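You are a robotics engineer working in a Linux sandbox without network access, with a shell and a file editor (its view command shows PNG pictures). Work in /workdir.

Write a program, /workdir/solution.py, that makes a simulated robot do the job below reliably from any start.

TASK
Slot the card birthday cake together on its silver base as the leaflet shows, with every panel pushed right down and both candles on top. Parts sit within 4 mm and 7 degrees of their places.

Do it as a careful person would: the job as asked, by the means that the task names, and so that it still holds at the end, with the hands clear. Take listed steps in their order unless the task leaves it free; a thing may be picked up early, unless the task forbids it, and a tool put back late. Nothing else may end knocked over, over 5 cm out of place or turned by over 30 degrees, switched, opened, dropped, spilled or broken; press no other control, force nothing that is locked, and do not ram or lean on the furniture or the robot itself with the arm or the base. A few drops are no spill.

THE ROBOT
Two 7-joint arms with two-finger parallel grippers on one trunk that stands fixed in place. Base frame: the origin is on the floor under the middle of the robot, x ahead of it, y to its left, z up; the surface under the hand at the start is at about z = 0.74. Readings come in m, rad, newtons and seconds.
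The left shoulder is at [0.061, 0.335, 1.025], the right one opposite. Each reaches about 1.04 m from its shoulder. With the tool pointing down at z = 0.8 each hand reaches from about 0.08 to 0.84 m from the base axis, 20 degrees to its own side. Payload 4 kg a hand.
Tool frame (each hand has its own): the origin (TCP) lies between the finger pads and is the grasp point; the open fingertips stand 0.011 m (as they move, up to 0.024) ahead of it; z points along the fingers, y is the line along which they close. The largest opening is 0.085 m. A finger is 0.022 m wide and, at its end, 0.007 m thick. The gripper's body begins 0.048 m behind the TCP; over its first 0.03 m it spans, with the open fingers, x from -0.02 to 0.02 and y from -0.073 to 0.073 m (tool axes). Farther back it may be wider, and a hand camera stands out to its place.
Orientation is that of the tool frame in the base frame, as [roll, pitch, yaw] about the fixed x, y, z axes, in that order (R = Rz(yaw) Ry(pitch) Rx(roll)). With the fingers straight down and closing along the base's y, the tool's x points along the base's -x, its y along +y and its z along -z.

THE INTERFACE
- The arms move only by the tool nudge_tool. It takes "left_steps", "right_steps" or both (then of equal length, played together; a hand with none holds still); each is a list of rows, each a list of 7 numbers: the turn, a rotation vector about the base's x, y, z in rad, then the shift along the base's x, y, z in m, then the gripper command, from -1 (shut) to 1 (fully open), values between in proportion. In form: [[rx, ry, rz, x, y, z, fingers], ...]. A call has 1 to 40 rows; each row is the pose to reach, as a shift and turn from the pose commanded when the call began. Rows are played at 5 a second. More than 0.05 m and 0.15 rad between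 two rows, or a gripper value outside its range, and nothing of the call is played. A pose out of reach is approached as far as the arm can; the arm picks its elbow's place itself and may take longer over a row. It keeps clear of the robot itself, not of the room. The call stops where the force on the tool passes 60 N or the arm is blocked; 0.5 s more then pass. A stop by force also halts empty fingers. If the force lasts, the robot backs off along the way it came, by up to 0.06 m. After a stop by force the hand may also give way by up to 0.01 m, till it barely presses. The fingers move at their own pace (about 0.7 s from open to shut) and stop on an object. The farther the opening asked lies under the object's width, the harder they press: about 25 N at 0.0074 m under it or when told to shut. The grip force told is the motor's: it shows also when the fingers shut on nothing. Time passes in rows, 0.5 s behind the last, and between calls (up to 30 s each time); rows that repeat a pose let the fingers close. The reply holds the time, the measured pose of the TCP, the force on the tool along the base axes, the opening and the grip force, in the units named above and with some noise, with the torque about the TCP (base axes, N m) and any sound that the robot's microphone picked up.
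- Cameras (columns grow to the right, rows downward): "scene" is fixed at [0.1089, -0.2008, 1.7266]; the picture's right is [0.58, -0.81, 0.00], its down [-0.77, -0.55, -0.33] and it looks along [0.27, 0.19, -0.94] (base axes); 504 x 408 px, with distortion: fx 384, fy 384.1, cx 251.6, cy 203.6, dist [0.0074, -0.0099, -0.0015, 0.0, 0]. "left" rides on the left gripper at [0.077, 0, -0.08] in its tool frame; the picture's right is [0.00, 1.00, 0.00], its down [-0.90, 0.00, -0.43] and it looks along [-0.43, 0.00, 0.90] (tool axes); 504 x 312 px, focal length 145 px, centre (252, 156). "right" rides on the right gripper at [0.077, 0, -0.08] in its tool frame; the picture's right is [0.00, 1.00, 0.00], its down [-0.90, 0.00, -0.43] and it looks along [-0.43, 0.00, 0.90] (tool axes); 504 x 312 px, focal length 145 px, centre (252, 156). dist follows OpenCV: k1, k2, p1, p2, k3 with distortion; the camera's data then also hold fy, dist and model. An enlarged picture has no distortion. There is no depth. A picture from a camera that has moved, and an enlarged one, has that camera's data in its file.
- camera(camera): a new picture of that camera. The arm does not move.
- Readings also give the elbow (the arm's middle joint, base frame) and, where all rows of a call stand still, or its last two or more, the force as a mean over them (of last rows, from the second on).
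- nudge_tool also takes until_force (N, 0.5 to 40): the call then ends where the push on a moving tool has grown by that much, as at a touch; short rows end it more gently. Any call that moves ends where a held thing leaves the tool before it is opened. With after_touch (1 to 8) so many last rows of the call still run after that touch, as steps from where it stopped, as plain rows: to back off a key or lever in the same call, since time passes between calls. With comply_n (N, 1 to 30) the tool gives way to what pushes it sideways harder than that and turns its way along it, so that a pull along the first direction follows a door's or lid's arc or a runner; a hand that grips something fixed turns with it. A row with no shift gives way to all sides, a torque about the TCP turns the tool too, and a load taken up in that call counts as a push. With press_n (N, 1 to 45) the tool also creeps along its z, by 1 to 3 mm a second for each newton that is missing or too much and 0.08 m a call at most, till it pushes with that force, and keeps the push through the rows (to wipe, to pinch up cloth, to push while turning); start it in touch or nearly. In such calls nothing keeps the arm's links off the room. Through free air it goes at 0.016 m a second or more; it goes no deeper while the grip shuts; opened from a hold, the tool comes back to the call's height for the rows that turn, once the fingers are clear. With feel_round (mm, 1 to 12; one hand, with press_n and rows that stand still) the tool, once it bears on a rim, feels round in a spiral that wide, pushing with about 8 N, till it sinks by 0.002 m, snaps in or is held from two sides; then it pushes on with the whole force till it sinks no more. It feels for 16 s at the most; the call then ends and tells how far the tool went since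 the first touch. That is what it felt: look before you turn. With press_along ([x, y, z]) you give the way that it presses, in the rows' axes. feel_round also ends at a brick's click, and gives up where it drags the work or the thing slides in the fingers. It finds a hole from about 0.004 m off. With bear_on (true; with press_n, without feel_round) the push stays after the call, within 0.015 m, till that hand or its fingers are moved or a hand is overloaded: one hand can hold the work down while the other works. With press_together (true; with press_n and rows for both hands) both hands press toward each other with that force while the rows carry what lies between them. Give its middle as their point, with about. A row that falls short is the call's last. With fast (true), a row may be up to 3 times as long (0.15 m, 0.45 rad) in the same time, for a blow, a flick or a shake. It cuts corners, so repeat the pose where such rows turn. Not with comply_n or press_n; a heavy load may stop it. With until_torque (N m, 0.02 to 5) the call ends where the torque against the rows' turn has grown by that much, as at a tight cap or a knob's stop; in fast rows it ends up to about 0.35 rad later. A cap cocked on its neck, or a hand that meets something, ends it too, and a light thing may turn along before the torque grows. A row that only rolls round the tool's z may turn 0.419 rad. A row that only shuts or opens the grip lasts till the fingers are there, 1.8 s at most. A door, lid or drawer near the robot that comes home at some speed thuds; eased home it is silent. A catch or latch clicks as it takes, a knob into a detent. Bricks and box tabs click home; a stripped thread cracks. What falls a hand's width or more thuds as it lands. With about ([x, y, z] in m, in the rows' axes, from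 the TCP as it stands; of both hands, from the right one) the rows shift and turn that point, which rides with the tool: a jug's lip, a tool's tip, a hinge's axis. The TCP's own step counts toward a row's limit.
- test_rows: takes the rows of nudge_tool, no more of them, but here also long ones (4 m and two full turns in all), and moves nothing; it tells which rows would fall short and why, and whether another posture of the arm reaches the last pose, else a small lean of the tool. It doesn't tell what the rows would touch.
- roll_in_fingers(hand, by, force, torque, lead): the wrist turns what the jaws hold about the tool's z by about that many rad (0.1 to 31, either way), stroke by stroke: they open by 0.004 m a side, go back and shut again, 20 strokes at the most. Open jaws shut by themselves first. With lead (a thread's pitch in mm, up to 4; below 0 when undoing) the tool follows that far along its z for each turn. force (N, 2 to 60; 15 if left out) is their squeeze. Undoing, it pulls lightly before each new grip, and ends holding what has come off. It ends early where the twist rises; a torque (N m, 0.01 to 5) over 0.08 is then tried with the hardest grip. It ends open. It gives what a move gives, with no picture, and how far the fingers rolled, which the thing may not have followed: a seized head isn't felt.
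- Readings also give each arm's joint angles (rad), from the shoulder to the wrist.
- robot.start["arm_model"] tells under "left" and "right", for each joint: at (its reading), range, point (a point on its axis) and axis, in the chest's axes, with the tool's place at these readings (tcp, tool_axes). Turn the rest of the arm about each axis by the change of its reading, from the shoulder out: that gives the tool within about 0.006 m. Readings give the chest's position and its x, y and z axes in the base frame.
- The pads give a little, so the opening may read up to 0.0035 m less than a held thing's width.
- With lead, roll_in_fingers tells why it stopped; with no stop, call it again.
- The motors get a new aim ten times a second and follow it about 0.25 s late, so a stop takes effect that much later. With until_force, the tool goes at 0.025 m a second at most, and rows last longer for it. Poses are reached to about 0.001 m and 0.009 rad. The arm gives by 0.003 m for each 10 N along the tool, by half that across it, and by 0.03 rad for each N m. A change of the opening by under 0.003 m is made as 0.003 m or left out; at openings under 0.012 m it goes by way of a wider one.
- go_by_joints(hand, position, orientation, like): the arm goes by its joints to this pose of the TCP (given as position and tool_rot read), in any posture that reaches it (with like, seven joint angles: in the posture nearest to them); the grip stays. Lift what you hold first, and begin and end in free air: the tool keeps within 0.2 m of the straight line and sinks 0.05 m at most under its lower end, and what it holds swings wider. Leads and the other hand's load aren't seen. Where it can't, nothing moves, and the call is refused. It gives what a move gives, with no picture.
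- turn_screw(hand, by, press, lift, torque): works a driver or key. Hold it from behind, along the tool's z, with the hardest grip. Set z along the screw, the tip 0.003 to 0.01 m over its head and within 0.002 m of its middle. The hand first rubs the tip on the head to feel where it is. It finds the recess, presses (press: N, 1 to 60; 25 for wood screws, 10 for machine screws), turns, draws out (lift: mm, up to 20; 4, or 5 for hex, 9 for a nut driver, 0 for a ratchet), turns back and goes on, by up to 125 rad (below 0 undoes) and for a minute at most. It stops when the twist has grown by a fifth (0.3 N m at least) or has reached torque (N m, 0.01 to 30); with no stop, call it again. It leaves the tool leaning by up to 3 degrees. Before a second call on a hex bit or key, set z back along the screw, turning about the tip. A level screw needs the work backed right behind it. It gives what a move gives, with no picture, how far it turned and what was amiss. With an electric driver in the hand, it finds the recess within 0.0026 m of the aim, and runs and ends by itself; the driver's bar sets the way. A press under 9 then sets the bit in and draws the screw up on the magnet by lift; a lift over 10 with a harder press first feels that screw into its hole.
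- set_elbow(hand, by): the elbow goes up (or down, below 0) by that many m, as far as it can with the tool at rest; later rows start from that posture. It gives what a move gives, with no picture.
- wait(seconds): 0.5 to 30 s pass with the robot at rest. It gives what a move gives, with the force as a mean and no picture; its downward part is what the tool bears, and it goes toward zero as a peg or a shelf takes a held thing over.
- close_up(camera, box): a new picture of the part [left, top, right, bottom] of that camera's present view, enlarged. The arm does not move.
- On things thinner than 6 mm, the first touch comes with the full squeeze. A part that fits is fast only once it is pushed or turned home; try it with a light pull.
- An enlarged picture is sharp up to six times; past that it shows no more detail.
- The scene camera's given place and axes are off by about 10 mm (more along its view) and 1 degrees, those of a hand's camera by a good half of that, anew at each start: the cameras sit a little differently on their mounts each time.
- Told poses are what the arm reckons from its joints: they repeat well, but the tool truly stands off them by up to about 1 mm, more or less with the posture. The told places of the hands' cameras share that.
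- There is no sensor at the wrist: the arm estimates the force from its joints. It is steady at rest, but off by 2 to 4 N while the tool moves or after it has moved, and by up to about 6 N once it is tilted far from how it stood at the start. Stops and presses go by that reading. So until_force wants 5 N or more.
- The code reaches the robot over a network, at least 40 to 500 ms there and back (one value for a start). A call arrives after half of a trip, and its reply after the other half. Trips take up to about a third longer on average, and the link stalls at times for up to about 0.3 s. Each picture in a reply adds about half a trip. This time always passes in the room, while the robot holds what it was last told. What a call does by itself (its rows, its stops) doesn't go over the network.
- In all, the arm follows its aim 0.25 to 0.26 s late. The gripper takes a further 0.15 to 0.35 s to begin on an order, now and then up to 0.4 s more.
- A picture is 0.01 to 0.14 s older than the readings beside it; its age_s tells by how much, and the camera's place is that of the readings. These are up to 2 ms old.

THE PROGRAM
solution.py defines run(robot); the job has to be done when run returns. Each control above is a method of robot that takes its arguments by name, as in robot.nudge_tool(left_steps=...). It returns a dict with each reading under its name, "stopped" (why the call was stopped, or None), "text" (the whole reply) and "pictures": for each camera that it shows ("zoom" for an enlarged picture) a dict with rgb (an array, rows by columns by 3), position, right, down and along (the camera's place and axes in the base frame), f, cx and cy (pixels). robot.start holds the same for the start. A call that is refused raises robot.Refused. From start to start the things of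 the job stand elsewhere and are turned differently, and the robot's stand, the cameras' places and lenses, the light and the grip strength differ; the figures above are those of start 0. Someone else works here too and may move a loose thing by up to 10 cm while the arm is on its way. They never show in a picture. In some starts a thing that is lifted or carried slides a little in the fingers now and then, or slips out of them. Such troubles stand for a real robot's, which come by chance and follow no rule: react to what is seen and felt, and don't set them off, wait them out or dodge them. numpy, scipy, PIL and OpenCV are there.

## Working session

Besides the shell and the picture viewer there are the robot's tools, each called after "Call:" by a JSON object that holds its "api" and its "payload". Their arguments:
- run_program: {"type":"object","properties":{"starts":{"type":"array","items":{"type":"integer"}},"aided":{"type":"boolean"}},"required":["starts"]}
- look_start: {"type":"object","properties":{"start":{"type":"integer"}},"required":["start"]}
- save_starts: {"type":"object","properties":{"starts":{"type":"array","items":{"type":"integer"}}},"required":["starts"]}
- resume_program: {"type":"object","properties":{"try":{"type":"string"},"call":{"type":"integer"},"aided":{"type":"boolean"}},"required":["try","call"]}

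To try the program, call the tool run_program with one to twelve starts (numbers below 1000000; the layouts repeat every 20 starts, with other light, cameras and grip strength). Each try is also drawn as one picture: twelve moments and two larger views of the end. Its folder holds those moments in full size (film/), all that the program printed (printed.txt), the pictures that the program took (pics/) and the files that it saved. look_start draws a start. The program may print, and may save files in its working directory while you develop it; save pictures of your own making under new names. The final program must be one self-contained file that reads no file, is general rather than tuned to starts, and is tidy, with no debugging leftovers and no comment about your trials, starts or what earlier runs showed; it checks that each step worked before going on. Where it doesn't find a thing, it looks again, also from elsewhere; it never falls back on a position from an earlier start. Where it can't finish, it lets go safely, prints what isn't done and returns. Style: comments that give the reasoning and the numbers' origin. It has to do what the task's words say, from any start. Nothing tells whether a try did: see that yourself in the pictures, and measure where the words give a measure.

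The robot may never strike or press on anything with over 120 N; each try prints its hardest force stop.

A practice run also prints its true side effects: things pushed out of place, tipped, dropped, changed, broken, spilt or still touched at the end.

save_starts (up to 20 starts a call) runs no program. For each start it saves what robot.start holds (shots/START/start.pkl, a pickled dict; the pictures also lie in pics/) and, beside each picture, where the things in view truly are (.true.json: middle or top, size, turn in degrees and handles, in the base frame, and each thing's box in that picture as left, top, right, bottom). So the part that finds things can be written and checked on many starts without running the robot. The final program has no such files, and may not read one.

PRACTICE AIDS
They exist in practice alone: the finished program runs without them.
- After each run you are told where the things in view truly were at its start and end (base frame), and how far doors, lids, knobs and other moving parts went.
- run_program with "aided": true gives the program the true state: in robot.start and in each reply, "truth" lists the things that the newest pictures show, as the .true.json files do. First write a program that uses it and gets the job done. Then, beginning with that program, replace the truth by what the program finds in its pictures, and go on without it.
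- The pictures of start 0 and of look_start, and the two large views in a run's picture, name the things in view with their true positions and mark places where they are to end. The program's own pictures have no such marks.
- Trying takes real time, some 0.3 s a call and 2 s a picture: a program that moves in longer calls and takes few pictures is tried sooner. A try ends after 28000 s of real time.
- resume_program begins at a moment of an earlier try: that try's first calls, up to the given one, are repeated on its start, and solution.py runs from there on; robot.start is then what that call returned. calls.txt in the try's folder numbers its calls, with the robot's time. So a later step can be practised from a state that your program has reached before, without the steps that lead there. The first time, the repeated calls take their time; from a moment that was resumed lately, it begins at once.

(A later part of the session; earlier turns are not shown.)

```bash
cd /workdir && sed -n 395,720p src/f_job.py
```

```text
    def add(self, part):
        """Put one part on the cake, and check that it is there."""
        lost = None               # where it got away, or was let go
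        setbacks = 0
        for _ in range(8):
            try:
                if self.worker.held:
                    self.regrip(part)
                elif lost is None:
                    self.fetch(part)
                elif not self.retrieve(part, lost, 0.19):
                    # Over its place it may have dropped right in.
                    if abs(flat(lost - self.seat(part).p)) < 0.06 and self.is_home(part):
                        return
                    self.fetch(part)
                if self.put_in(part):
                    lost = self.seat(part).p
                    self.let_go()
                    if self.is_home(part):
                        return
            except Slipped:
                lost = self.worker.pose.p
            except (Trouble, self.robot.Refused):
                setbacks += 1
                if setbacks == 3:
                    raise
        raise Trouble(f"the {part.name} would not go into its place")

    # ---- the candles

    def see_candle(self, part):
        """The pose of the candle on the cake, or None.

        From its own side, its lowest 25 mm show against the tall cream panel.
        """
        seat = self.base * part.place
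        hand = max(self.hands, key=lambda hand: hand.side * part.place.p[1])
        for swing in (0, 0.25):
            self.watch(hand, swing)
            pose = match_candle(hand.look(seat(part.box(15 * MM))), seat, 0, 25 * MM,
                                [5 * MM, 0, 4 * MM, 0, 0.2, 0])
            if pose and abs(pose.p[2] - seat.p[2]) < 3.5 * MM:
                return pose
        return None

    def stand_up(self, candles):
        """See that the candles stand upright, and right those that lean.

        A candle balances on the pink panel's edge within 3 degrees, or tips over to 9.
        """
        shifts = np.zeros(len(candles))
        for _ in range(8):
            poses = [self.see_candle(part) for part in candles]
            if not all(poses):
                raise Trouble("a candle is not in its place")
            leans = np.array([pose.R[:, 2] @ self.base.R[:, 0] for pose in poses])
            worst = abs(leans).argmax()
            if abs(leans[worst]) < np.radians(4.5):
                return
            self.cage(candles[worst], shifts[worst])
            self.watch(self.worker)
            shifts[worst] -= np.sign(leans[worst]) * MM
        raise Trouble("a candle leans")

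    def cage(self, part, shift):
        """Bring the fingers up to both edges of a candle, 1.5 mm short of squeezing it."""
        hand = self.worker
        tips = (self.base * part.place)([shift, 0, CANDLE_BODY - 8 * MM])
        tool = pointing_down(tips + Z * FINGERTIP, self.base.yaw + hand.inward)
        hand.move(tool.at_height(self.base.p[2] + TRAVEL), tool.shifted(Z * 0.03), opening=40 * MM)
        if hand.push(tool) < 3 * MM:
            hand.set_fingers(CANDLE_WIDTH + 1.5 * MM)
            hand.set_fingers(30 * MM)
        self.let_go()

    def finish(self):
        """Take both hands clear. What one still holds is first set down on the board."""
        if self.base is None:                     # they have not come down yet
            return
        if self.worker.held:
            with suppress(Trouble, self.robot.Refused):
                self.set_down(self.todo[0])
                self.let_go()
        for hand in self.hands:
            with suppress(Trouble, self.robot.Refused):
                self.go_aside(hand)


class Rescue:
    """Gets a fallen panel back into the fingers.

    A flat card cannot be pinched off the board. So it is pushed to the board's edge till its top
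    overhangs, and there a finger goes under it.
    """
    LEAN = np.radians(55)         # of the scooping tool; any more, and its body meets the table
    GAP = 13 * MM                 # lets the upper finger pass over the card

    def __init__(self, job, part):
        self.job, self.part, self.hand = job, part, None
        self.chart()

    def chart(self):
        """Map the board, the base, the holders and the parts that stand.

        If this panel stands in its holder or on the cake, it needs no rescue.
        """
        job = self.job
        places = job.stands | {part: job.seat(part) for part in job.parts if part not in job.todo}
        disc = grid(job.base.p, BASE_RADIUS, MM)
        blocks = [stand(part.holder()) for part, stand in job.stands.items()]
        cards = [pose(part.outline()) for part, pose in places.items() if part is not self.part]
        self.clutter = Clutter(job.board, [disc[length(disc - job.base.p) < BASE_RADIUS], *blocks], cards)
        self.standing = [*places.items(), (self.part, job.seat(self.part))]

    def use(self, hand):
        """Make this hand the worker. It may need the other's side, so the other goes far out."""
        job = self.job
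        if hand is not self.hand:
            job.hands.sort(key=lambda other: other is not hand)
            job.go_aside(job.watcher, 0.56 - job.base.p[0], 0.4)
            self.hand = hand

    def reaching(self, *tools):
        """The hand that reaches all these poses, the nearer one if both do, or None."""
        able = [hand for hand in self.job.hands if all(map(hand.reaches, tools))]
        return min(able, key=lambda hand: hand.reach(tools[0]), default=None)

    def middle(self, pose):
        return pose(self.part.outline()).mean(axis=0)

    def view(self, spot, aside):
        """A picture of what lies round the spot, taken from above and so far aside; or None."""
        job = self.job
        self.use(max(job.hands, key=lambda hand: hand.side * spot[1]))
        over = pointing_down(spot + aside, self.hand.neutral) * Pose(-self.hand.camera.p)
        try:
            job.go_high(self.hand, over.at_height(job.base.p[2] + HOVER).p)
        except job.robot.Refused:                 # too near the trunk
            return None
        box = np.r_[spot[:2], self.clutter.board] + corners([-0.11, -0.11, 0], [0.11, 0.11, 0])
        return self.hand.look(box)

    def see_candle(self, spot):
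        views = [self.view(spot, Y * aside) for aside in (-0.07, 0.07)]
        return match_fallen_candle(views, self.standing) if all(views) else None

    def see_panel(self, spot, aside=0.0):
        view = self.view(spot, aside)
        return view and match_fallen(view, self.part, self.clutter, self.standing)

    def see_low_panel(self, spot):
        """The pose on which two looks from different sides agree, or None.

        A single row of dots also matches stretches of other panels, but not alike from two sides.
        """
        pose = self.see_panel(spot)
        if pose is None:
            return None
        middle, across = self.middle(pose), np.cross(Z, pose.R[:, 0])
        for aside in (0.09, -0.09, 0, 0.17, -0.17):
            if abs((spot - middle) @ across - aside) > 0.05:
                again = self.see_panel(middle, aside * across)
                if again and length(self.middle(again) - middle) < 8 * MM \
                        and again.R[:, 2] @ pose.R[:, 2] > np.cos(0.4):
                    return again
        return None

    def search(self, near, radius):
        """The fallen part's pose, or None. The steps let one picture or another show all of it."""
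        see = {0: self.see_candle, 1: self.see_low_panel}.get(len(self.part.tiers), self.see_panel)
        spots = near + grid([0, 0, 0], radius, 0.06).reshape(-1, 3) * [1, 1.5, 1]
        spots = spots[(length(spots - near) < radius) & (self.clutter.height(spots, 0.02) >= self.clutter.board)]
        return next(filter(None, map(see, sorted(spots, key=lambda spot: length(spot - near)))), None)

    def options(self, pose, berth):
        """What can be tried: its cost, where the fingers go, where the panel goes, and the act."""
        middle, grip = self.middle(pose), berth.grip(pose)
        if grip is not None:
            yield -0.06, grip, middle, partial(self.scoop, berth, pose, grip)
        for tool, held in plan_pinches(self.part, pose, self.clutter):
            if self.reaching(tool):
                yield -0.06, tool.p, middle, partial(self.pinch, tool, held)
        for push in plan_pushes(self.part, pose, self.clutter, berth):
            if self.reaching(push.start, push.end):
                yield push.cost, push.start.p, push.goal, partial(self.shove, push)

    def pick_up(self, pose):
        """Take the panel where it leans, or push it to its berth, looking after each try."""
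        job, ends = self.job, np.outer([0, self.part.height], Z)
        berth = Berth(job.board, self.part, self.middle(pose))
        duds = []                 # where the fingers went since the panel last moved

        def doubt(option):
            return option[0] + 0.05 * sum(length(option[1] - dud) < 0.015 for dud in duds)

        for _ in range(40):
            options = list(self.options(pose, berth))
            if not options:
                break
            _, spot, goal, act = min(options, key=doubt)
            with suppress(Trouble):
                act()
            if self.hand.held:
                return
            self.chart()
            before, pose = pose, self.search(goal, 0.19)
            if pose is None:
                raise Slipped("it is out of sight")
            duds = [] if length(pose(ends) - before(ends)).max() > 4 * MM else duds + [spot]
        raise Trouble(f"the fallen {self.part.name} could not be picked up")

    def lift(self, held, *way):
        """Shut the fingers and lift the panel, gently while it swings in; then go this way."""
        hand = self.hand
        hand.set_fingers(SHUT)
        hand.note_hold(held if held.R[1, 1] > 0 else held * upright([0, 0, 0], np.pi))
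        top = hand.aim.shifted(Z * 0.1)
        with suppress(Slipped):
            hand.move(top, step=5 * MM)
        hand.move(top, *way)

    def over_gap(self, tool):
        """The tool, turned as it is, high over a place that is always within reach."""
        return Pose(self.job.over_base(0, self.hand.side * 0.15, HOVER), tool.R)

    def withdraw(self, first):
        """Make this first step, out of touch, and go back up to the gap."""
        hand = self.hand
        off = hand.aim.shifted(first)
        clear = off.at_height(max(off.p[2] + 0.02, self.job.base.p[2] + LOOK))
        hand.move(off, off.shifted(Z * 0.02), clear, self.over_gap(off))

    def pinch(self, tool, held):
        """Bring the open fingers round the top edge of a leaning panel, and take it."""
        self.use(self.reaching(tool))
        hand, near = self.hand, tool * Pose(-Z * 0.03)
        high = self.over_gap(pointing_down(tool.p, tool.yaw + np.pi))
        self.job.go_aside(hand)
        with suppress(Trouble):
            hand.move(high, near.at_height(self.job.base.p[2] + LOOK + 0.02), opening=APPROACH)
            hand.push(near, tool)
        if length(hand.pose.p - tool.p) < 4 * MM:
            self.lift(held, high)
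        else:
            self.withdraw(-tool.R[:, 2] * 0.02)

    def shove(self, push):
        """Come down behind the panel and push it; it may push the base along, so look at that."""
        job = self.job
        self.use(self.reaching(push.start, push.end))
        hand, back = self.hand, push.start.p - push.end.p
        job.go_aside(hand)
        with suppress(Trouble):
            hand.move(self.over_gap(push.start), push.start.at_height(job.base.p[2] + LOOK), opening=SHUT)
            self.sweep(push)
        self.withdraw(back / length(back) * 3 * MM + Z * MM)
        job.see_base()

    def sweep(self, push):
        """Lower the shut tips and run them along, as long as they neither stick nor ride up.

        They ride up on a flat card unless they run right on the floor, so that is felt first.
        They may rub on the board, but would drag the loose base or a holder along.
        """
        hand, z = self.hand, push.start.p[2]
        feel = 4 * MM if push.on_floor else 0
        over = hand.push(push.start.shifted(-Z * feel))
        if over > feel + 3 * MM:                  # they came down on something
            return
        if push.on_floor and over > MM:
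            loose = z - FINGERTIP > self.clutter.board + MM
            z = hand.pose.p[2] + (0.5 if loose else -0.3) * MM
        stages = int(length(push.end.p - push.start.p) / 0.025) + 2
        for spot in np.linspace(push.start.p, push.end.p, stages):
            target = Pose(spot, push.start.R).at_height(z)
            if hand.push(target) > 1.5 * MM or length(hand.pose.p - target.p) > 4 * MM:
                return

    def scoop(self, berth, pose, grip):
        """Slide the lower finger along the table, under the top edge; shut, and lift.

        The hand of that side reaches round from the middle, with its camera towards the robot.
        It leans in full only low down; higher up, the wrist would bend past its stop.
        """
        job = self.job
        self.use(max(job.hands, key=lambda hand: hand.side * berth.side))
        hand, side, board = self.hand, berth.side, self.clutter.board

        def tool(ahead, z, lean=self.LEAN, gap=self.GAP):
            """The pose that has the lower fingertip so far past the top edge, at that height."""
            tip = [grip[0], grip[1] + side * ahead, z]
            R = turn(-Z * side * berth.OUTWARD) @ turn(X * side * lean) @ pointing_down(tip).R
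            return Pose(tip, R) * Pose([0, side * gap / 2, -FINGERTIP])

        way = [pointing_down(job.over_base(-0.1, side * 0.15, HOVER), side * QUARTER),
               tool(0, board + 0.18, lean=0.35), tool(0, board + 0.08)]
        job.go_aside(hand)
        hand.move(*way, tool(-0.01, board + 0.02), opening=self.GAP)
        # Its back meets the table when the fingertip is 5 mm under the board's top.
        z = board - 3.5 * MM
        if hand.push(tool(-0.01, z)) > 2 * MM:
            hand.move(*way[::-1])
            return
        hand.move(tool(-0.01, z), tool(0.01, z), step=3 * MM)
        # Lifted, the card swings into the pads' plane, held by its top 8 mm.
        self.lift(tool(8 * MM, grip[2], QUARTER, 0).inverse() * pose, *way[1::-1])


def run(robot):
    job = Job(robot)
    try:
        job.do()
        print("The cake is built.")
    except (Trouble, robot.Refused) as trouble:
        print(f"The cake is not finished: {trouble}.")
        if job.todo:
            print("Not put in: " + ", ".join(part.name for part in job.todo))
    job.finish()
```

```bash
cd /workdir && cat dev/wrap.py dev/drop.py dev/x13.py dev/x4.py dev/kin.py; cat dev/rs.sh; cat dev/summ.py; cat dev/ed.py
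```

```text
# ======== dev wrapper ========
import pickle as _pk, traceback as _tb, time as _time, functools as _ft
_LOG=open('log.txt','w'); _REC=[]; _ST={'truth':[], 'clock':0,'last':None}
def _log(*a):
    print('%6.1f'%_ST['clock'],*a,file=_LOG,flush=True)
def _pack(o):
    o=dict(o)
    if o.get('pictures'):
        o['pictures']={k:{**p,'rgb':cv2.imencode('.png',p['rgb'])[1].tobytes()} for k,p in o['pictures'].items()}
    return o
class _Rec:
    def __init__(s,r):
        s._r=r; s.start=r.start; s.Refused=r.Refused; _REC.append(('start',{},_pack(r.start))); _ST['truth']=r.start.get('truth',[])
    def __getattr__(s,n):
        def f(**kw):
            try: o=getattr(s._r,n)(**kw)
            except s.Refused as e:
                _REC.append((n,kw,str(e))); _log('REFUSED',n,e); raise
            _REC.append((n,kw,_pack(o)))
            if 'truth' in o: _ST['truth']=o['truth']
            if 'clock' in o: _ST['clock']=o['clock']
            if 'left_position' in o: _ST['last']=o
            if o.get('stopped') and 'until_force' not in kw: _log('STOP #%d'%(len(_REC)-1),o['stopped'])
            for l in o['text'].split('\n'):
                if 'out of reach' in l or 'sound' in l.lower() or 'thud' in l: _log('TEXT #%d'%(len(_REC)-1),l[:200])
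            return o
        return f
def _r(v,k=1): return np.round(np.array(v)*1e3,k).tolist()
def _terr(name,c):
    T=[t for t in _ST['truth'] if name in t['name']]
    if not T: return ''
    t=min(T,key=lambda t:length(t['centre']-c)); return 'err %s tyaw %s ttilt %s'%(_r(c-t['centre']),t['yaw'],t['tilt'])
def _after(owner,name,say):
    f=owner[name] if isinstance(owner,dict) else getattr(owner,name)
    @_ft.wraps(f)
    def g(*a,**k):
        t=_time.process_time(); r=f(*a,**k)
        try: _log('#%d'%(len(_REC)-1),name,say(r,*a,**k),'(%.1fs)'%(_time.process_time()-t) if _time.process_time()-t>1 else '')
        except Exception as e: _log(name,'logfail',repr(e))
        return r
    if isinstance(owner,dict): owner[name]=g
    else: setattr(owner,name,g)
def _mid(part,pose): return pose(Z*(part.height-part.tab)/2)
_G=globals()
_after(_G,'fit_mount',lambda r,s,b:'mount %s base %s yaw %.4f good %.2f n %s %s'%(_r(r[0].p),_r(r[1].p),r[1].yaw,np.mean(abs(r[2])<.5),[len(e.points) for e in s],_terr('slotted',r[1].p-Z*.006)))
_after(_G,'track_base',lambda r,v,b,s:r and 'moved %s yaw %.2f %s'%(_r((r.p-b.p)[:2],2),np.degrees(r.yaw),_terr('slotted',r.p-Z*.006)))
_after(_G,'survey',lambda r,v,b,p:'%s %s'%(p.name,[(_r(q.p[:2]-b.p[:2],0),round(np.degrees(q.yaw))) for q in r]))
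_after(_G,'match_standing',lambda r,v,p,g:r and 'from guess %s yaw %.1f %s'%(_r(r.p-g.p),np.degrees(r.yaw),_terr(p.name[:9],_mid(p,r))))
_after(_G,'match_held',lambda r,v,p,g:r and 'from guess %s tilt %.1f %s'%(_r(_mid(p,r)-_mid(p,g)),np.degrees(turn_between(g.R,r.R)@g.R[:,1]),_terr(p.name[:9],_mid(p,r))))
_after(Aim,'note',lambda r,a,o,went_in:'%s %s'%(_r(o[:2]),went_in))
_after(Job,'see_candle',lambda r,j,p:r and 'at %s lean %.1f %s'%(_r(r.p-(j.base*p.place).p),np.degrees(r.R[0,2]),_terr('candle',_mid(p,r))))
_after(Hand,'push',lambda r,h,*t,**k:'short %.1f lat %s F %s %s'%(r*1e3,_r((t[-1].inverse()*h.pose).p[:2],2),_ST['last'][h.name+'_ft_force'],'stop' if _REC[-1][2]['stopped'] else ''))
def _fal(r,v,p,c,k):
    if not r: return None
    return 'at %s up %.0f tilt %.0f score %.2f %s'%(_r(r(p.outline()).mean(0),0),np.degrees(np.angle(flat(r.R[:,2]))),np.degrees(np.arccos(r.R[2,2])),match_fallen.score,_terr(p.name[:9],_mid(p,r)))
_after(_G,'match_fallen',_fal)
_after(_G,'match_fallen_candle',lambda r,v,k:_fal(r,v,leaflet()[-1],0,0))
_after(Rescue,'shove',lambda r,s,p:'%s %s -> %s floor %s goal %s cost %.0f'%(s.hand.name,_r(p.start.p-Z*FINGERTIP,0),_r(p.end.p[:2],0),p.on_floor,_r(p.goal[:2],0),p.cost*1e3))
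for _n in ('scoop','pinch'): _after(Rescue,_n,lambda r,s,*a:'%s %s width %.1f'%(bool(s.hand.held),s.hand.name,s.hand.width*1e3))
for _n in ('lower','press_down','add','take','regrip','retrieve','cage'):
    if hasattr(Job,_n): _after(Job,_n,lambda r,j,*a,**k:'%s %s'%(getattr(a[0],'name',''),_r(r) if isinstance(r,float) else r))
_after(Hand,'unwind',lambda r,h,p:'%s off %s q %s'%(h.name,_r(h.pose.p-p),_ST['last'][h.name+'_joint angles']))
_init=Trouble.__init__
def _tinit(s,*a): _log('TROUBLE #%d'%(len(_REC)-1),*a); _init(s,*a)
Trouble.__init__=_tinit
_run=run
def run(robot):
    try: _run(_Rec(robot))
    finally:
        _pk.dump(_REC,open('rec.pkl','wb')); _LOG.flush()

# ======== dev: forced drops ========
_DROP={'n':0,'rng':None}
_play=Hand.play
def _dplay(self,poses,**o):
    if _DROP['n'] and self.held and not o and len(poses)>6:
        _DROP['n']-=1
        k=int(_DROP['rng'].integers(1,len(poses)-2)) if _DROP.get('k') is None else _DROP['k']
        chunk=poses[:k+3]
        rows=[[*turn_between(self.aim.R,p.R),*(p.p-self.aim.p),-1 if i<k else 2*.010/WIDE-1] for i,p in enumerate(chunk)]
        rep=self.robot.nudge_tool(**{self.name+'_steps':np.array(rows).tolist()}); self.read(rep); self.aim=self.pose if rep['stopped'] else chunk[-1]
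        _log('FORCED DROP #%d row %d of %d at'%(len(_REC)-1,k,len(poses)),_r(self.pose.p,0))
        self.held=None; self.set_fingers(SHUT)
        raise Slipped('forced')
    return _play(self,poses,**o)
Hand.play=_dplay
def _seed(robot):
    _DROP['rng']=np.random.default_rng(int(np.asarray(robot.start['pictures']['scene']['rgb']).sum())%100000)
# candles only: drop, rescue, check the hold, again
def _dput(job,part):
    rng=_DROP['rng']
    if _DROP['left']:
        _DROP['left']-=1; _DROP['n']=1; _DROP['k']=int(rng.choice([1,1,2,2,3,4,5,6,7]))
        job.carry(part,job.seat(part))
    job.inspect(part); _log('HOLD',_r(job.worker.held.p),np.degrees(turn_between(np.diag([-1,1,-1]),job.worker.held.R)).round())
    raise KeyboardInterrupt
Job.put_in=_dput
def _ddo(job):
    job.find_base(); job.calibrate(job.worker); job.go_aside(job.worker); job.calibrate(job.watcher); job.take_stock()
    job.todo=job.parts[10:]+job.parts[:10]
    if _DROP['rng'].random()<.5: job.hands.reverse()
    for n in range(2):
        part=job.todo[0]; _DROP['left']=1
        try: job.add(part)
        except KeyboardInterrupt: _log('#0 add candle')
        # park it far away
        hand=job.worker; spot=upright(job.over_base(.1,hand.side*.19,-BASE_THICKNESS),hand.neutral)
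        job.carry(part,spot); hand.push(job.holding_at(spot.shifted(Z*.002))); job.let_go(); job.go_aside(hand)
        _PARKED.append((part,spot)); job.todo=job.todo[1:]+[part]
    job.todo=[]
_PARKED=[]
_survey=survey
def survey(view,base,part): return [g for g in _survey(view,base,part) if part.tiers or all(length(g.p-s.p)>.07 for _,s in _PARKED)]
_mfc=match_fallen_candle
def match_fallen_candle(views,standing):
    r=_mfc(views,standing+_PARKED)
    if r and any(length(r.p-s.p)<.03 for _,s in _PARKED): r=_mfc(views,standing+_PARKED+[(_PARKED[0][0],r)])
    return r
Job.do=_ddo
_run2=run
def run(robot):
    _seed(robot); _run2(robot)
# forced drops in a whole job: each listed part is dropped once on its first carry
_take=Job.take
def _dtake(job,part,pose):
    _take(job,part,pose)
    k=job.parts.index(part)
    if k in _DROP['which']: _DROP['which'].remove(k); _DROP['n']=1
Job.take=_dtake
_run2=run
def run(robot):
    _seed(robot); rng=_DROP['rng']
    _DROP['which']=[int(rng.integers(0,3)),int(rng.integers(3,5)),int(rng.integers(5,10))]
    _log('drops',_DROP['which'])
    _run2(robot)
import sys; sys.path.insert(0,'dev')
from lib0 import *
from scipy.optimize import least_squares
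am=pickle.load(open('shots/5/start.pkl','rb'))['arm_model']
CH=np.array([0,0,1.0249])
def fk(h,q,all=False):
    m=am[h]; R=np.eye(3); t=np.zeros(3); pts=[]
    for i in range(7):
        a=np.array(m['axis'][i]); a=a/np.linalg.norm(a); p=np.array(m['point'][i])
        pts.append(R@p+t+CH)
        Q=Rot.from_rotvec(a*(q[i]-m['at'][i])).as_matrix()
        t=t+R@(p-Q@p); R=R@Q
    out=R@m['tcp']+t+CH, R@np.array(m['tool_axes']).T
    return (*out,pts) if all else out
def ik(h,p,R,q0,cost):
    def f(q):
        a,A=fk(h,q); return np.r_[(a-p)*1e3,Rot.from_matrix(A@R.T).as_rotvec()*300,cost(q)]
    return least_squares(f,q0).x
if __name__=='__main__':
    for P,lean in (([0.278,-0.34,0.797],0),([0.278,-0.37,0.797],0.29),([0.328,-0.33,0.797],0),([0.334,-0.33,0.797],0),([0.275,-0.075,0.802],0)):
        for sw in (-1.2,-0.6,0,0.6,1.2):
            R=ori(-1.5*PI,lean)
            q=ik('right',np.array(P),R,[sw*0.8,0.5,sw,2.3,-sw*.7,0.7,-1.2],lambda q:[q[2]-sw])
            print(P,lean,sw,q.round(2),fk('right',q,1)[2][3].round(3))
#!/bin/bash
# short rescue log of a run
python - "$@" <<'P'
import sys,re
for run in sys.argv[1:]:
    print('==',run); on=False; none=0; push=''; line=''
    for l in open('/workdir/runs/%s/log.txt'%run):
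        l=re.sub(r'\.0\b','',l.strip()); w=l.split()
        if 'FORCED' in l or 'slipped out' in l: on=True
        if not on or re.search(r'unwind|track_base|note |survey|TROUBLE #\d+ forced',l): continue
        if ' push short' in l: push+=' [%s%s]'%(w[4],'!' if w[-1]=='stop' else ''); continue
        if 'match_fallen None' in l or 'candle None' in l and 'match' in l or 'match_standing None' in l: none+=1; continue
        l=re.sub(r'^\S+ ','',l); l=re.sub(r' \([\d.]+s\)| panel| None| tyaw \S+| cost \d+| score','',l).replace(', ',',').replace('match_','').replace('floor ','')
        m=re.search(r' err \[(.*?)\]',l)
        if m: l=l.replace(m.group(0),' e%.0f'%sum(float(v)**2 for v in m.group(1).split(','))**.5)
        if none: l='(%d none) '%none+l
        if ' shove ' in l: print(l+push,end=' | ')
        elif re.search(' (lower|press_down|take|regrip) ',l) and 'False' not in l: pass
        else: print(l+push)
        none=0; push=''
        if re.search(r'#\d+ add ',l): on=False
P
"""Summary of dev runs: python dev/summ.py 014"""
import sys,glob,re,pickle,numpy as np
for d in sorted(glob.glob(f'/workdir/runs/{sys.argv[1]}_start*'),key=lambda d:int(d.split('start')[1])):
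    L=open(d+'/log.txt').read().split('\n'); R=pickle.load(open(d+'/rec.pkl','rb'))
    O=[o for n,k,o in R if isinstance(o,dict) and 'left_elbow' in o]
    taps=[];n=0;press=[];t0=0;held=[]
    for i,l in enumerate(L):
        if ' note ' in l: n+=1
        if ' take ' in l: t0=float(l.split()[0])
        if ' note ' in l and 'True' in l: held.append(float(l.split()[0])-t0)
        if ' lower ' in l: taps.append('%d%s'%(n,'' if 'True' in l else 'x')); n=0
        if ' press_down ' in l: press.append('%.1f'%(float(L[i-1].split('short')[1].split()[0])-6))
    lean=[re.search(r'lean (\S+)',l).group(1) for l in L if 'see_candle' in l and 'lean' in l]
    print('==',d.split('/')[-1],'t=%d'%O[-1]['clock'],open(d+'/printed.txt').read().strip()[:150].replace('\n',' | '))
    print('   taps',' '.join(taps),'| press',' '.join(press),'| lean',' '.join(lean),'| held %.1f'%np.mean(held or [0]))
    for l in L:
        e=re.search(r'err \[(.*?)\]',l); bad=e and max(abs(float(v)) for v in e.group(1).split(','))>3
        if bad or re.search('TROUBLE|STOP|TEXT|REFUSED|match_held|put_back|cage|logfail|(take|press_down) .*False|(match_\\w+|track_base|see_candle) None',l): print('  ',l[:170])
def edit(p,*pairs):
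    s=open('/workdir/'+p).read()
    for a,b in pairs:
        assert s.count(a)==1,(p,a,s.count(a)); s=s.replace(a,b)
    open('/workdir/'+p,'w').write(s)
```

View /workdir/view/a.png

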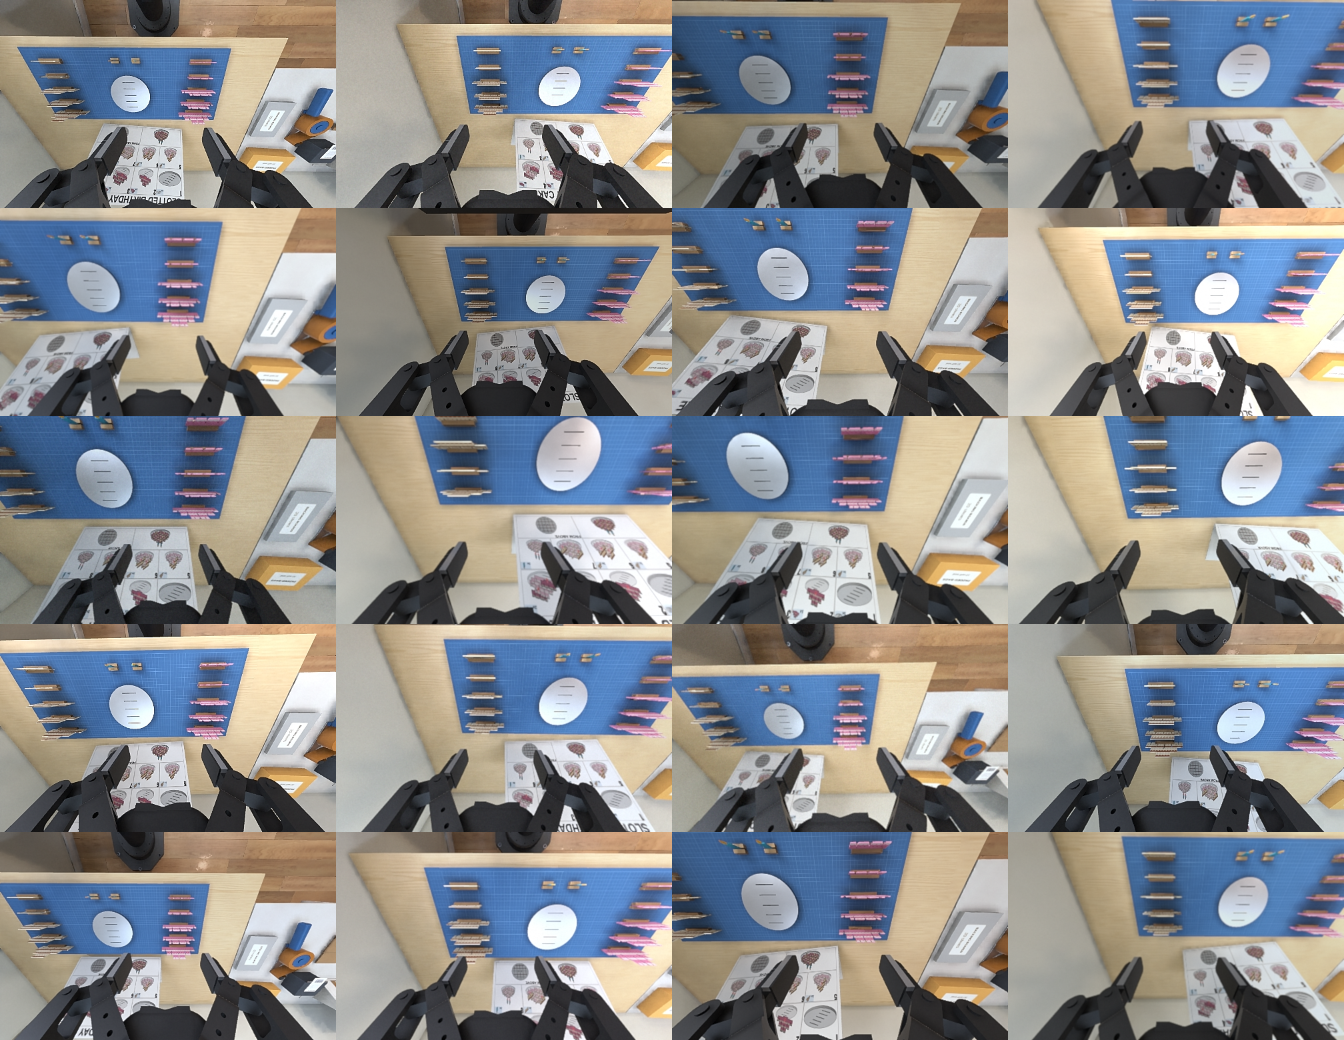

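```bash
cd /workdir && ls runs | tail -12; for r in runs/055*; do dev/rs.sh $(basename $r) | cut -c1-900; done
```

```text
054_start64
054_start65
054_start67
054_start68
054_start69
054_start70
054_start71
054_start72
055_start62
055_start64
055_start67
055_start71
== 055_start62
FORCED DROP #42 row 5 of 17 at [364,40,960]
#49 fallen_candle at [374,43,759] up -9 tilt 70 0.83 e2 ttilt 70
#61 shove left [373,15,762] -> [360,148] True goal [360,167] [-0.2] [0.4] [0.3] [-0.1] [-0.2] [0.1] [0.3] [0.1] | #65 fallen_candle at [374,43,760] up -9 tilt 71 0.90 e1 ttilt 70
#77 shove left [370,15,762] -> [357,146] True goal [368,163] [0.2] [0.3] [-0.1] [-0.1] [-0.1] [-0] [0.2] [-0] | #81 fallen_candle at [374,44,760] up -9 tilt 73 0.90 e1 ttilt 70
#91 shove left [363,18,750] -> [378,109] True goal [392,121] [3.7!] [0.3] [0.4] [0.7] [0.5] [0.4] | #95 fallen_candle at [384,126,751] up -9 tilt 90 0.91 e1 ttilt 90
#104 shove left [373,98,750] -> [368,152] True goal [383,163] [3.4] [0.4] [0.7] [0.5] [0.6] | #108 fallen_candle at [388,163,750] up -30 tilt 89 0.92 e1 ttilt 90
#116 shove left [423,172,750] -> [390,139] True goal [368,149] [3.7!] [0.4] [0.4] [0.3] | #120 fallen_candle at [370,150,750] up -78 tilt 90 0.96 e1 ttilt 90
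#129 shove left [400,138,750] -> [346,140] True goal [333,157] [3.8!] [0.3] [0.1] [0.4] [0.5] | #133 fallen_candle at [418,197,751] up -84 tilt 90 0.99 e0 ttilt 90
#143 shove left [446,192,750] -> [366,183] True goal [351,194] [3.8!] [0.4] [0.1] [0.3] [0.1] [0.1] | #147 fallen_candle at [359,203,750] up -135 tilt 90 0.94 e2 ttilt 90
#155 shove left [345,230,750] -> [365,196] True goal [371,177] [3.5!] [0.3] [0.5] [0.4] | #159 fallen_candle at [374,178,750] up -150 tilt 90 0.92 e2 ttilt 90
#168 shove left [418,194,750] -> [352,176] True goal [316,165] [3.9!] [0.1] [0] [0.3] [-0.1] | #172 fallen_candle at [318,165,749] up -164 tilt 90 0.91 e3 ttilt 90
#179 shove left [334,140,750] -> [323,159] True goal [310,174] [3.6] [0.4] [0.5] | #183 fallen_candle at [313,175,750] up -153 tilt 90 0.92 e2 ttilt 90
#191 shove left [357,189,750] -> [330,183] True goal [293,171] [3.7!] [0.3] [0.3] [0.5] | #195 fallen_candle at [294,172,750] up -158 tilt 91 0.92 e2 ttilt 90
#202 shove left [319,153,750] -> [315,164] True goal [293,175] [3.6!] [0.3] [0.6] | #206 fallen_candle at [293,174,751] up -153 tilt 90 0.92 e2 ttilt 90
#214 shove right [281,201,750] -> [284,189] True goal [294,172] [3.1] [0.3] [0.8] | #219 fallen_candle at [295,170,750] up -153 tilt 91 0.92 e1 ttilt 90
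#226 shove left [303,144,750] -> [297,156] True goal [292,175] [3.6!] [0.3] [0.5] | #230 fallen_candle at [292,175,750] up -155 tilt 89 0.92 e2 ttilt 90
#237 scoop True left width 2.6 [-0]
#240 held from guess [-1.5,0,-0.4] tilt -17.6 e1 ttilt 70
#248 retrieve candle True
#250 held from guess [0.1,-0,0.6] tilt 1.1 e1 ttilt 0
HOLD [0.4,-0,48.2] [-0.  0.  0.]
#0 add candle
FORCED DROP #268 row 5 of 17 at [364,-10,960]
#275 fallen_candle at [368,-11,760] up 15 tilt 74 0.85 e2 ttilt 73
#288 shove left [360,16,753] -> [361,-120] False goal [368,-137] [-0.3] [-0] [0.4] [0.1] [-0.2] [-0] [-0.3] [-0.1] | #293 fallen_candle at [363,-29,752] up -2 tilt 91 0.95 e2 ttilt 90
#304 shove right [355,-2,750] -> [352,-110] True goal [366,-126] [3.1] [0.5] [0.3] [0.6] [0.5] [0.6] [0.3] | #308 fallen_candle at [379,-107,753] up 54 tilt 90 0.95 e3 ttilt 90
#316 shove right [349,-98,750] -> [380,-135] True goal [397,-128] [3.3] [0.3] [0.3] [0.3] | #320 fallen_candle at [400,-119,753] up 89 tilt 91 0.97 e3 ttilt 90
#331 shove right [427,-113,750] -> [325,-112] True goal [308,-124] [3.2] [0.4] [0.3] [0.4] [0.4] [0.4] [0.6] | #335 fallen_candle at [329,-135,752] up 144 tilt 90 0.93 e2 ttilt 90
#342 shove right [343,-110,750] -> [325,-125] True goal [318,-145] [3.2] [0.3] [0.5] | #346 fallen_candle at [321,-147,753] up 158 tilt 91 0.92 e2 ttilt 90
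#353 shove right [366,-160,750] -> [328,-155] True goal [293,-141] [3.2] [0.4] [1.7] | #357 fallen_candle at [313,-145,753] up 159 tilt 90 0.93 e2 ttilt 90
#365 shove right [358,-157,750] -> [328,-153] True goal [292,-141] [3.3] [0.4] [0.6] [0.6] | #369 fallen_candle at [295,-139,752] up 154 tilt 92 0.93 e1 ttilt 90
#376 shove right [309,-115,750] -> [302,-130] True goal [292,-146] [3.5!] [0.3] [0.5] | #380 fallen_candle at [292,-147,752] up 155 tilt 92 0.93 e1 ttilt 90
#387 scoop True right width 2.6 [0.3]
#390 held from guess [-1.3,0,1.7] tilt -23.3 e1 ttilt 75
STOP #391 stopped in row 13 (right hand): the arm was blocked (upper arm on something outside); the commanded pose is now the measured one
TROUBLE #391 the right hand did not get there: stopped in row 13 (right hand): the arm was blocked (upper arm on something outside); the commanded pose is now the measured one
#393 held from guess [-0.6,-0,-0.4] tilt 0.2 e1 ttilt 75
STOP #394 stopped in row 13 (right hand): the arm was blocked (upper arm on something outside); the commanded pose is now the measured one
TROUBLE #394 the right hand did not get there: stopped in row 13 (right hand): the arm was blocked (upper arm on something outside); the commanded pose is now the measured one
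#396 held from guess [-0.1,-0,-0.5] tilt -0 e1 ttilt 75
STOP #397 stopped in row 13 (right hand): the arm was blocked (upper arm on something outside); the commanded pose is now the measured one
TROUBLE #397 the right hand did not get there: stopped in row 13 (right hand): the arm was blocked (upper arm on something outside); the commanded pose is now the measured one
STOP #398 stopped in row 4 (right hand): the arm was blocked (upper arm on something outside); the commanded pose is now the measured one
TROUBLE #398 the right hand did not get there: stopped in row 4 (right hand): the arm was blocked (upper arm on something outside); the commanded pose is now the measured one
== 055_start64
== 055_start67
FORCED DROP #42 row 4 of 17 at [454,-20,960]
#49 fallen_candle at [457,-55,752] up -58 tilt 91 0.95 e1 ttilt 90
#57 shove right [491,-58,751] -> [453,-81] True goal [438,-65] [3!] [0.5] [0.5] [0.5] | #61 fallen_candle at [441,-61,752] up -99 tilt 89 0.97 e1 ttilt 90
#68 shove right [413,-56,751] -> [473,-82] True goal [493,-83] [2.9] [0.4] [0.4!] | #72 fallen_candle at [449,-63,753] up -99 tilt 91 0.96 e2 ttilt 90
#82 shove right [463,-19,751] -> [427,-104] True goal [410,-137] [2.9] [0.4] [0.6] [0.5] [0.5] [0.5] | #86 fallen_candle at [413,-137,752] up -113 tilt 90 0.96 e2 ttilt 90
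#95 shove right [389,-119,751] -> [442,-128] True goal [449,-145] [2.9!] [0.3] [0.4] [0.6] [0.3] | #99 fallen_candle at [447,-151,752] up -141 tilt 90 0.94 e2 ttilt 90
#107 shove right [449,-184,751] -> [421,-150] True goal [434,-134] [2.7] [0.4] [0.5] [0.9] | #111 fallen_candle at [436,-133,752] up -173 tilt 91 0.92 e2 ttilt 90
#119 shove right [455,-102,751] -> [450,-135] True goal [430,-147] [3.1] [0.4] [1.2] [0.4] | #123 fallen_candle at [435,-152,753] up 166 tilt 91 0.93 e3 ttilt 90
#132 shove right [481,-159,751] -> [431,-159] True goal [395,-148] [2.9!] [0.3] [0.4] [0.6] [0.6] | #136 fallen_candle at [400,-144,752] up 151 tilt 90 0.92 e2 ttilt 90
#143 shove right [412,-118,751] -> [404,-126] True goal [399,-146] [3.1!] [0.3] [1] | #147 fallen_candle at [399,-146,753] up 152 tilt 90 0.93 e2 ttilt 90
#154 shove right [436,-173,751] -> [427,-165] True goal [396,-143] [2.9] [0.4] [0.4] | #158 fallen_candle at [397,-144,753] up 152 tilt 91 0.93 e2 ttilt 90
#165 shove right [387,-172,751] -> [390,-160] True goal [398,-141] [2.9] [0.3] [0.4] | #169 fallen_candle at [398,-142,751] up 153 tilt 90 0.92 e1 ttilt 90
#176 shove right [442,-158,751] -> [430,-156] True goal [395,-141] [3] [0.4] [0.4] | #180 fallen_candle at [396,-141,752] up 153 tilt 91 0.92 e2 ttilt 90
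#187 shove right [374,-162,751] -> [382,-153] True goal [398,-140] [2.9!] [0.4] [0.5] | #191 fallen_candle at [398,-139,752] up 151 tilt 91 0.91 e1 ttilt 90
#198 shove right [399,-109,751] -> [393,-119] True goal [397,-142] [3!] [0.3] [0.6] | #202 fallen_candle at [397,-142,753] up 157 tilt 92 0.91 e2 ttilt 90
#209 shove right [424,-123,751] -> [417,-132] True goal [395,-143] [3.2] [0.4] [0.5] | #213 fallen_candle at [395,-144,752] up 153 tilt 91 0.92 e2 ttilt 90
#220 shove right [407,-117,751] -> [405,-129] True goal [395,-147] [3.1!] [0.3] [0.5] | #224 fallen_candle at [395,-147,752] up 154 tilt 91 0.93 e2 ttilt 90
#231 scoop True right width 2.3 [0.1]
#234 held from guess [1.5,-0,-2.1] tilt -17.8 e2 ttilt 69
STOP #235 stopped in row 15 (right hand): the arm was blocked (upper arm on something outside); the commanded pose is now the measured one
TROUBLE #235 the right hand did not get there: stopped in row 15 (right hand): the arm was blocked (upper arm on something outside); the commanded pose is now the measured one
#237 held from guess [0.2,-0,-0.1] tilt 0.3 e2 ttilt 69
STOP #238 stopped in row 15 (right hand): the arm was blocked (upper arm on something outside); the commanded pose is now the measured one
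TROUBLE #238 the right hand did not get there: stopped in row 15 (right hand): the arm was blocked (upper arm on something outside); the commanded pose is now the measured one
#240 held from guess [-0.2,0,0.2] tilt 0.1 e2 ttilt 69
STOP #241 stopped in row 15 (right hand): the arm was blocked (upper arm on something outside); the commanded pose is now the measured one
TROUBLE #241 the right hand did not get there: stopped in row 15 (right hand): the arm was blocked (upper arm on something outside); the commanded pose is now the measured one
STOP #242 stopped in row 4 (right hand): the arm was blocked (upper arm on something outside); the commanded pose is now the measured one
TROUBLE #242 the right hand did not get there: stopped in row 4 (right hand): the arm was blocked (upper arm on something outside); the commanded pose is now the measured one
== 055_start71
FORCED DROP #42 row 3 of 17 at [339,-124,961]
#49 fallen_candle at [357,-127,757] up 0 tilt 100 0.83 e3 ttilt 101
#60 shove right [350,-100,751] -> [350,-210] True goal [363,-225] [2.7] [0.4] [0.4] [0.4] [0.5] [0.5] [0.6] | #64 fallen_candle at [376,-186,753] up 57 tilt 90 0.93 e4 ttilt 90
#74 shove right [350,-172,751] -> [403,-229] True goal [422,-229] [2.9] [0.4] [0.3] [0.5] [0.2] [0] | #78 fallen_candle at [416,-207,754] up 103 tilt 89 0.93 e4 ttilt 90
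#89 shove right [441,-195,751] -> [342,-218] True goal [328,-234] [2.8] [0.4] [0.5] [0.4] [0.6] [0.4] [0.6] | #93 fallen_candle at [349,-239,754] up 156 tilt 90 0.90 e3 ttilt 90
#101 shove right [393,-253,751] -> [365,-248] True goal [330,-234] [2.7] [0.4] [0.8] [0.3] | #105 fallen_candle at [333,-233,753] up 153 tilt 90 0.89 e3 ttilt 90
#113 shove right [347,-208,751] -> [328,-229] True goal [320,-248] [2.8] [0.4] [0.3] [0.3] | #117 fallen_candle at [323,-251,753] up 161 tilt 90 0.89 e3 ttilt 90
#125 shove right [369,-261,751] -> [327,-258] True goal [291,-245] [2.7!] [0.7] [0.6] [0.5] | #129 fallen_candle at [297,-240,754] up 145 tilt 89 0.91 e3 ttilt 90
#137 shove left [304,-212,751] -> [295,-226] True goal [293,-247] [3.2] [0.3] [-0] | #142 fallen_candle at [293,-248,754] up 156 tilt 89 0.90 e3 ttilt 90
#149 shove right [320,-229,751] -> [313,-238] True goal [291,-249] [2.9] [0.4] [0.7] | #153 fallen_candle at [292,-250,754] up 151 tilt 89 0.91 e4 ttilt 90
#160 shove right [335,-268,751] -> [323,-265] True goal [289,-249] [2.9!] [0.3] [0.4] | #164 fallen_candle at [288,-249,754] up 152 tilt 90 0.91 e3 ttilt 90
#171 scoop True right width 2.4 [0.3]
#174 held from guess [-2.5,-0,0.1] tilt -17.3 e1 ttilt 66
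STOP #175 stopped in row 14 (right hand): the arm was blocked (upper arm on something outside); the commanded pose is now the measured one
TROUBLE #175 the right hand did not get there: stopped in row 14 (right hand): the arm was blocked (upper arm on something outside); the commanded pose is now the measured one
#177 held from guess [-0.5,0,-0.1] tilt 0.1 e1 ttilt 66
STOP #178 stopped in row 14 (right hand): the arm was blocked (upper arm on something outside); the commanded pose is now the measured one
TROUBLE #178 the right hand did not get there: stopped in row 14 (right hand): the arm was blocked (upper arm on something outside); the commanded pose is now the measured one
#180 held from guess [-0.1,0,-0.2] tilt -0.1 e1 ttilt 66
STOP #181 stopped in row 14 (right hand): the arm was blocked (upper arm on something outside); the commanded pose is now the measured one
TROUBLE #181 the right hand did not get there: stopped in row 14 (right hand): the arm was blocked (upper arm on something outside); the commanded pose is now the measured one
STOP #182 stopped in row 4 (right hand): the arm was blocked (upper arm on something outside); the commanded pose is now the measured one
TROUBLE #182 the right hand did not get there: stopped in row 4 (right hand): the arm was blocked (upper arm on something outside); the commanded pose is now the measured one
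```

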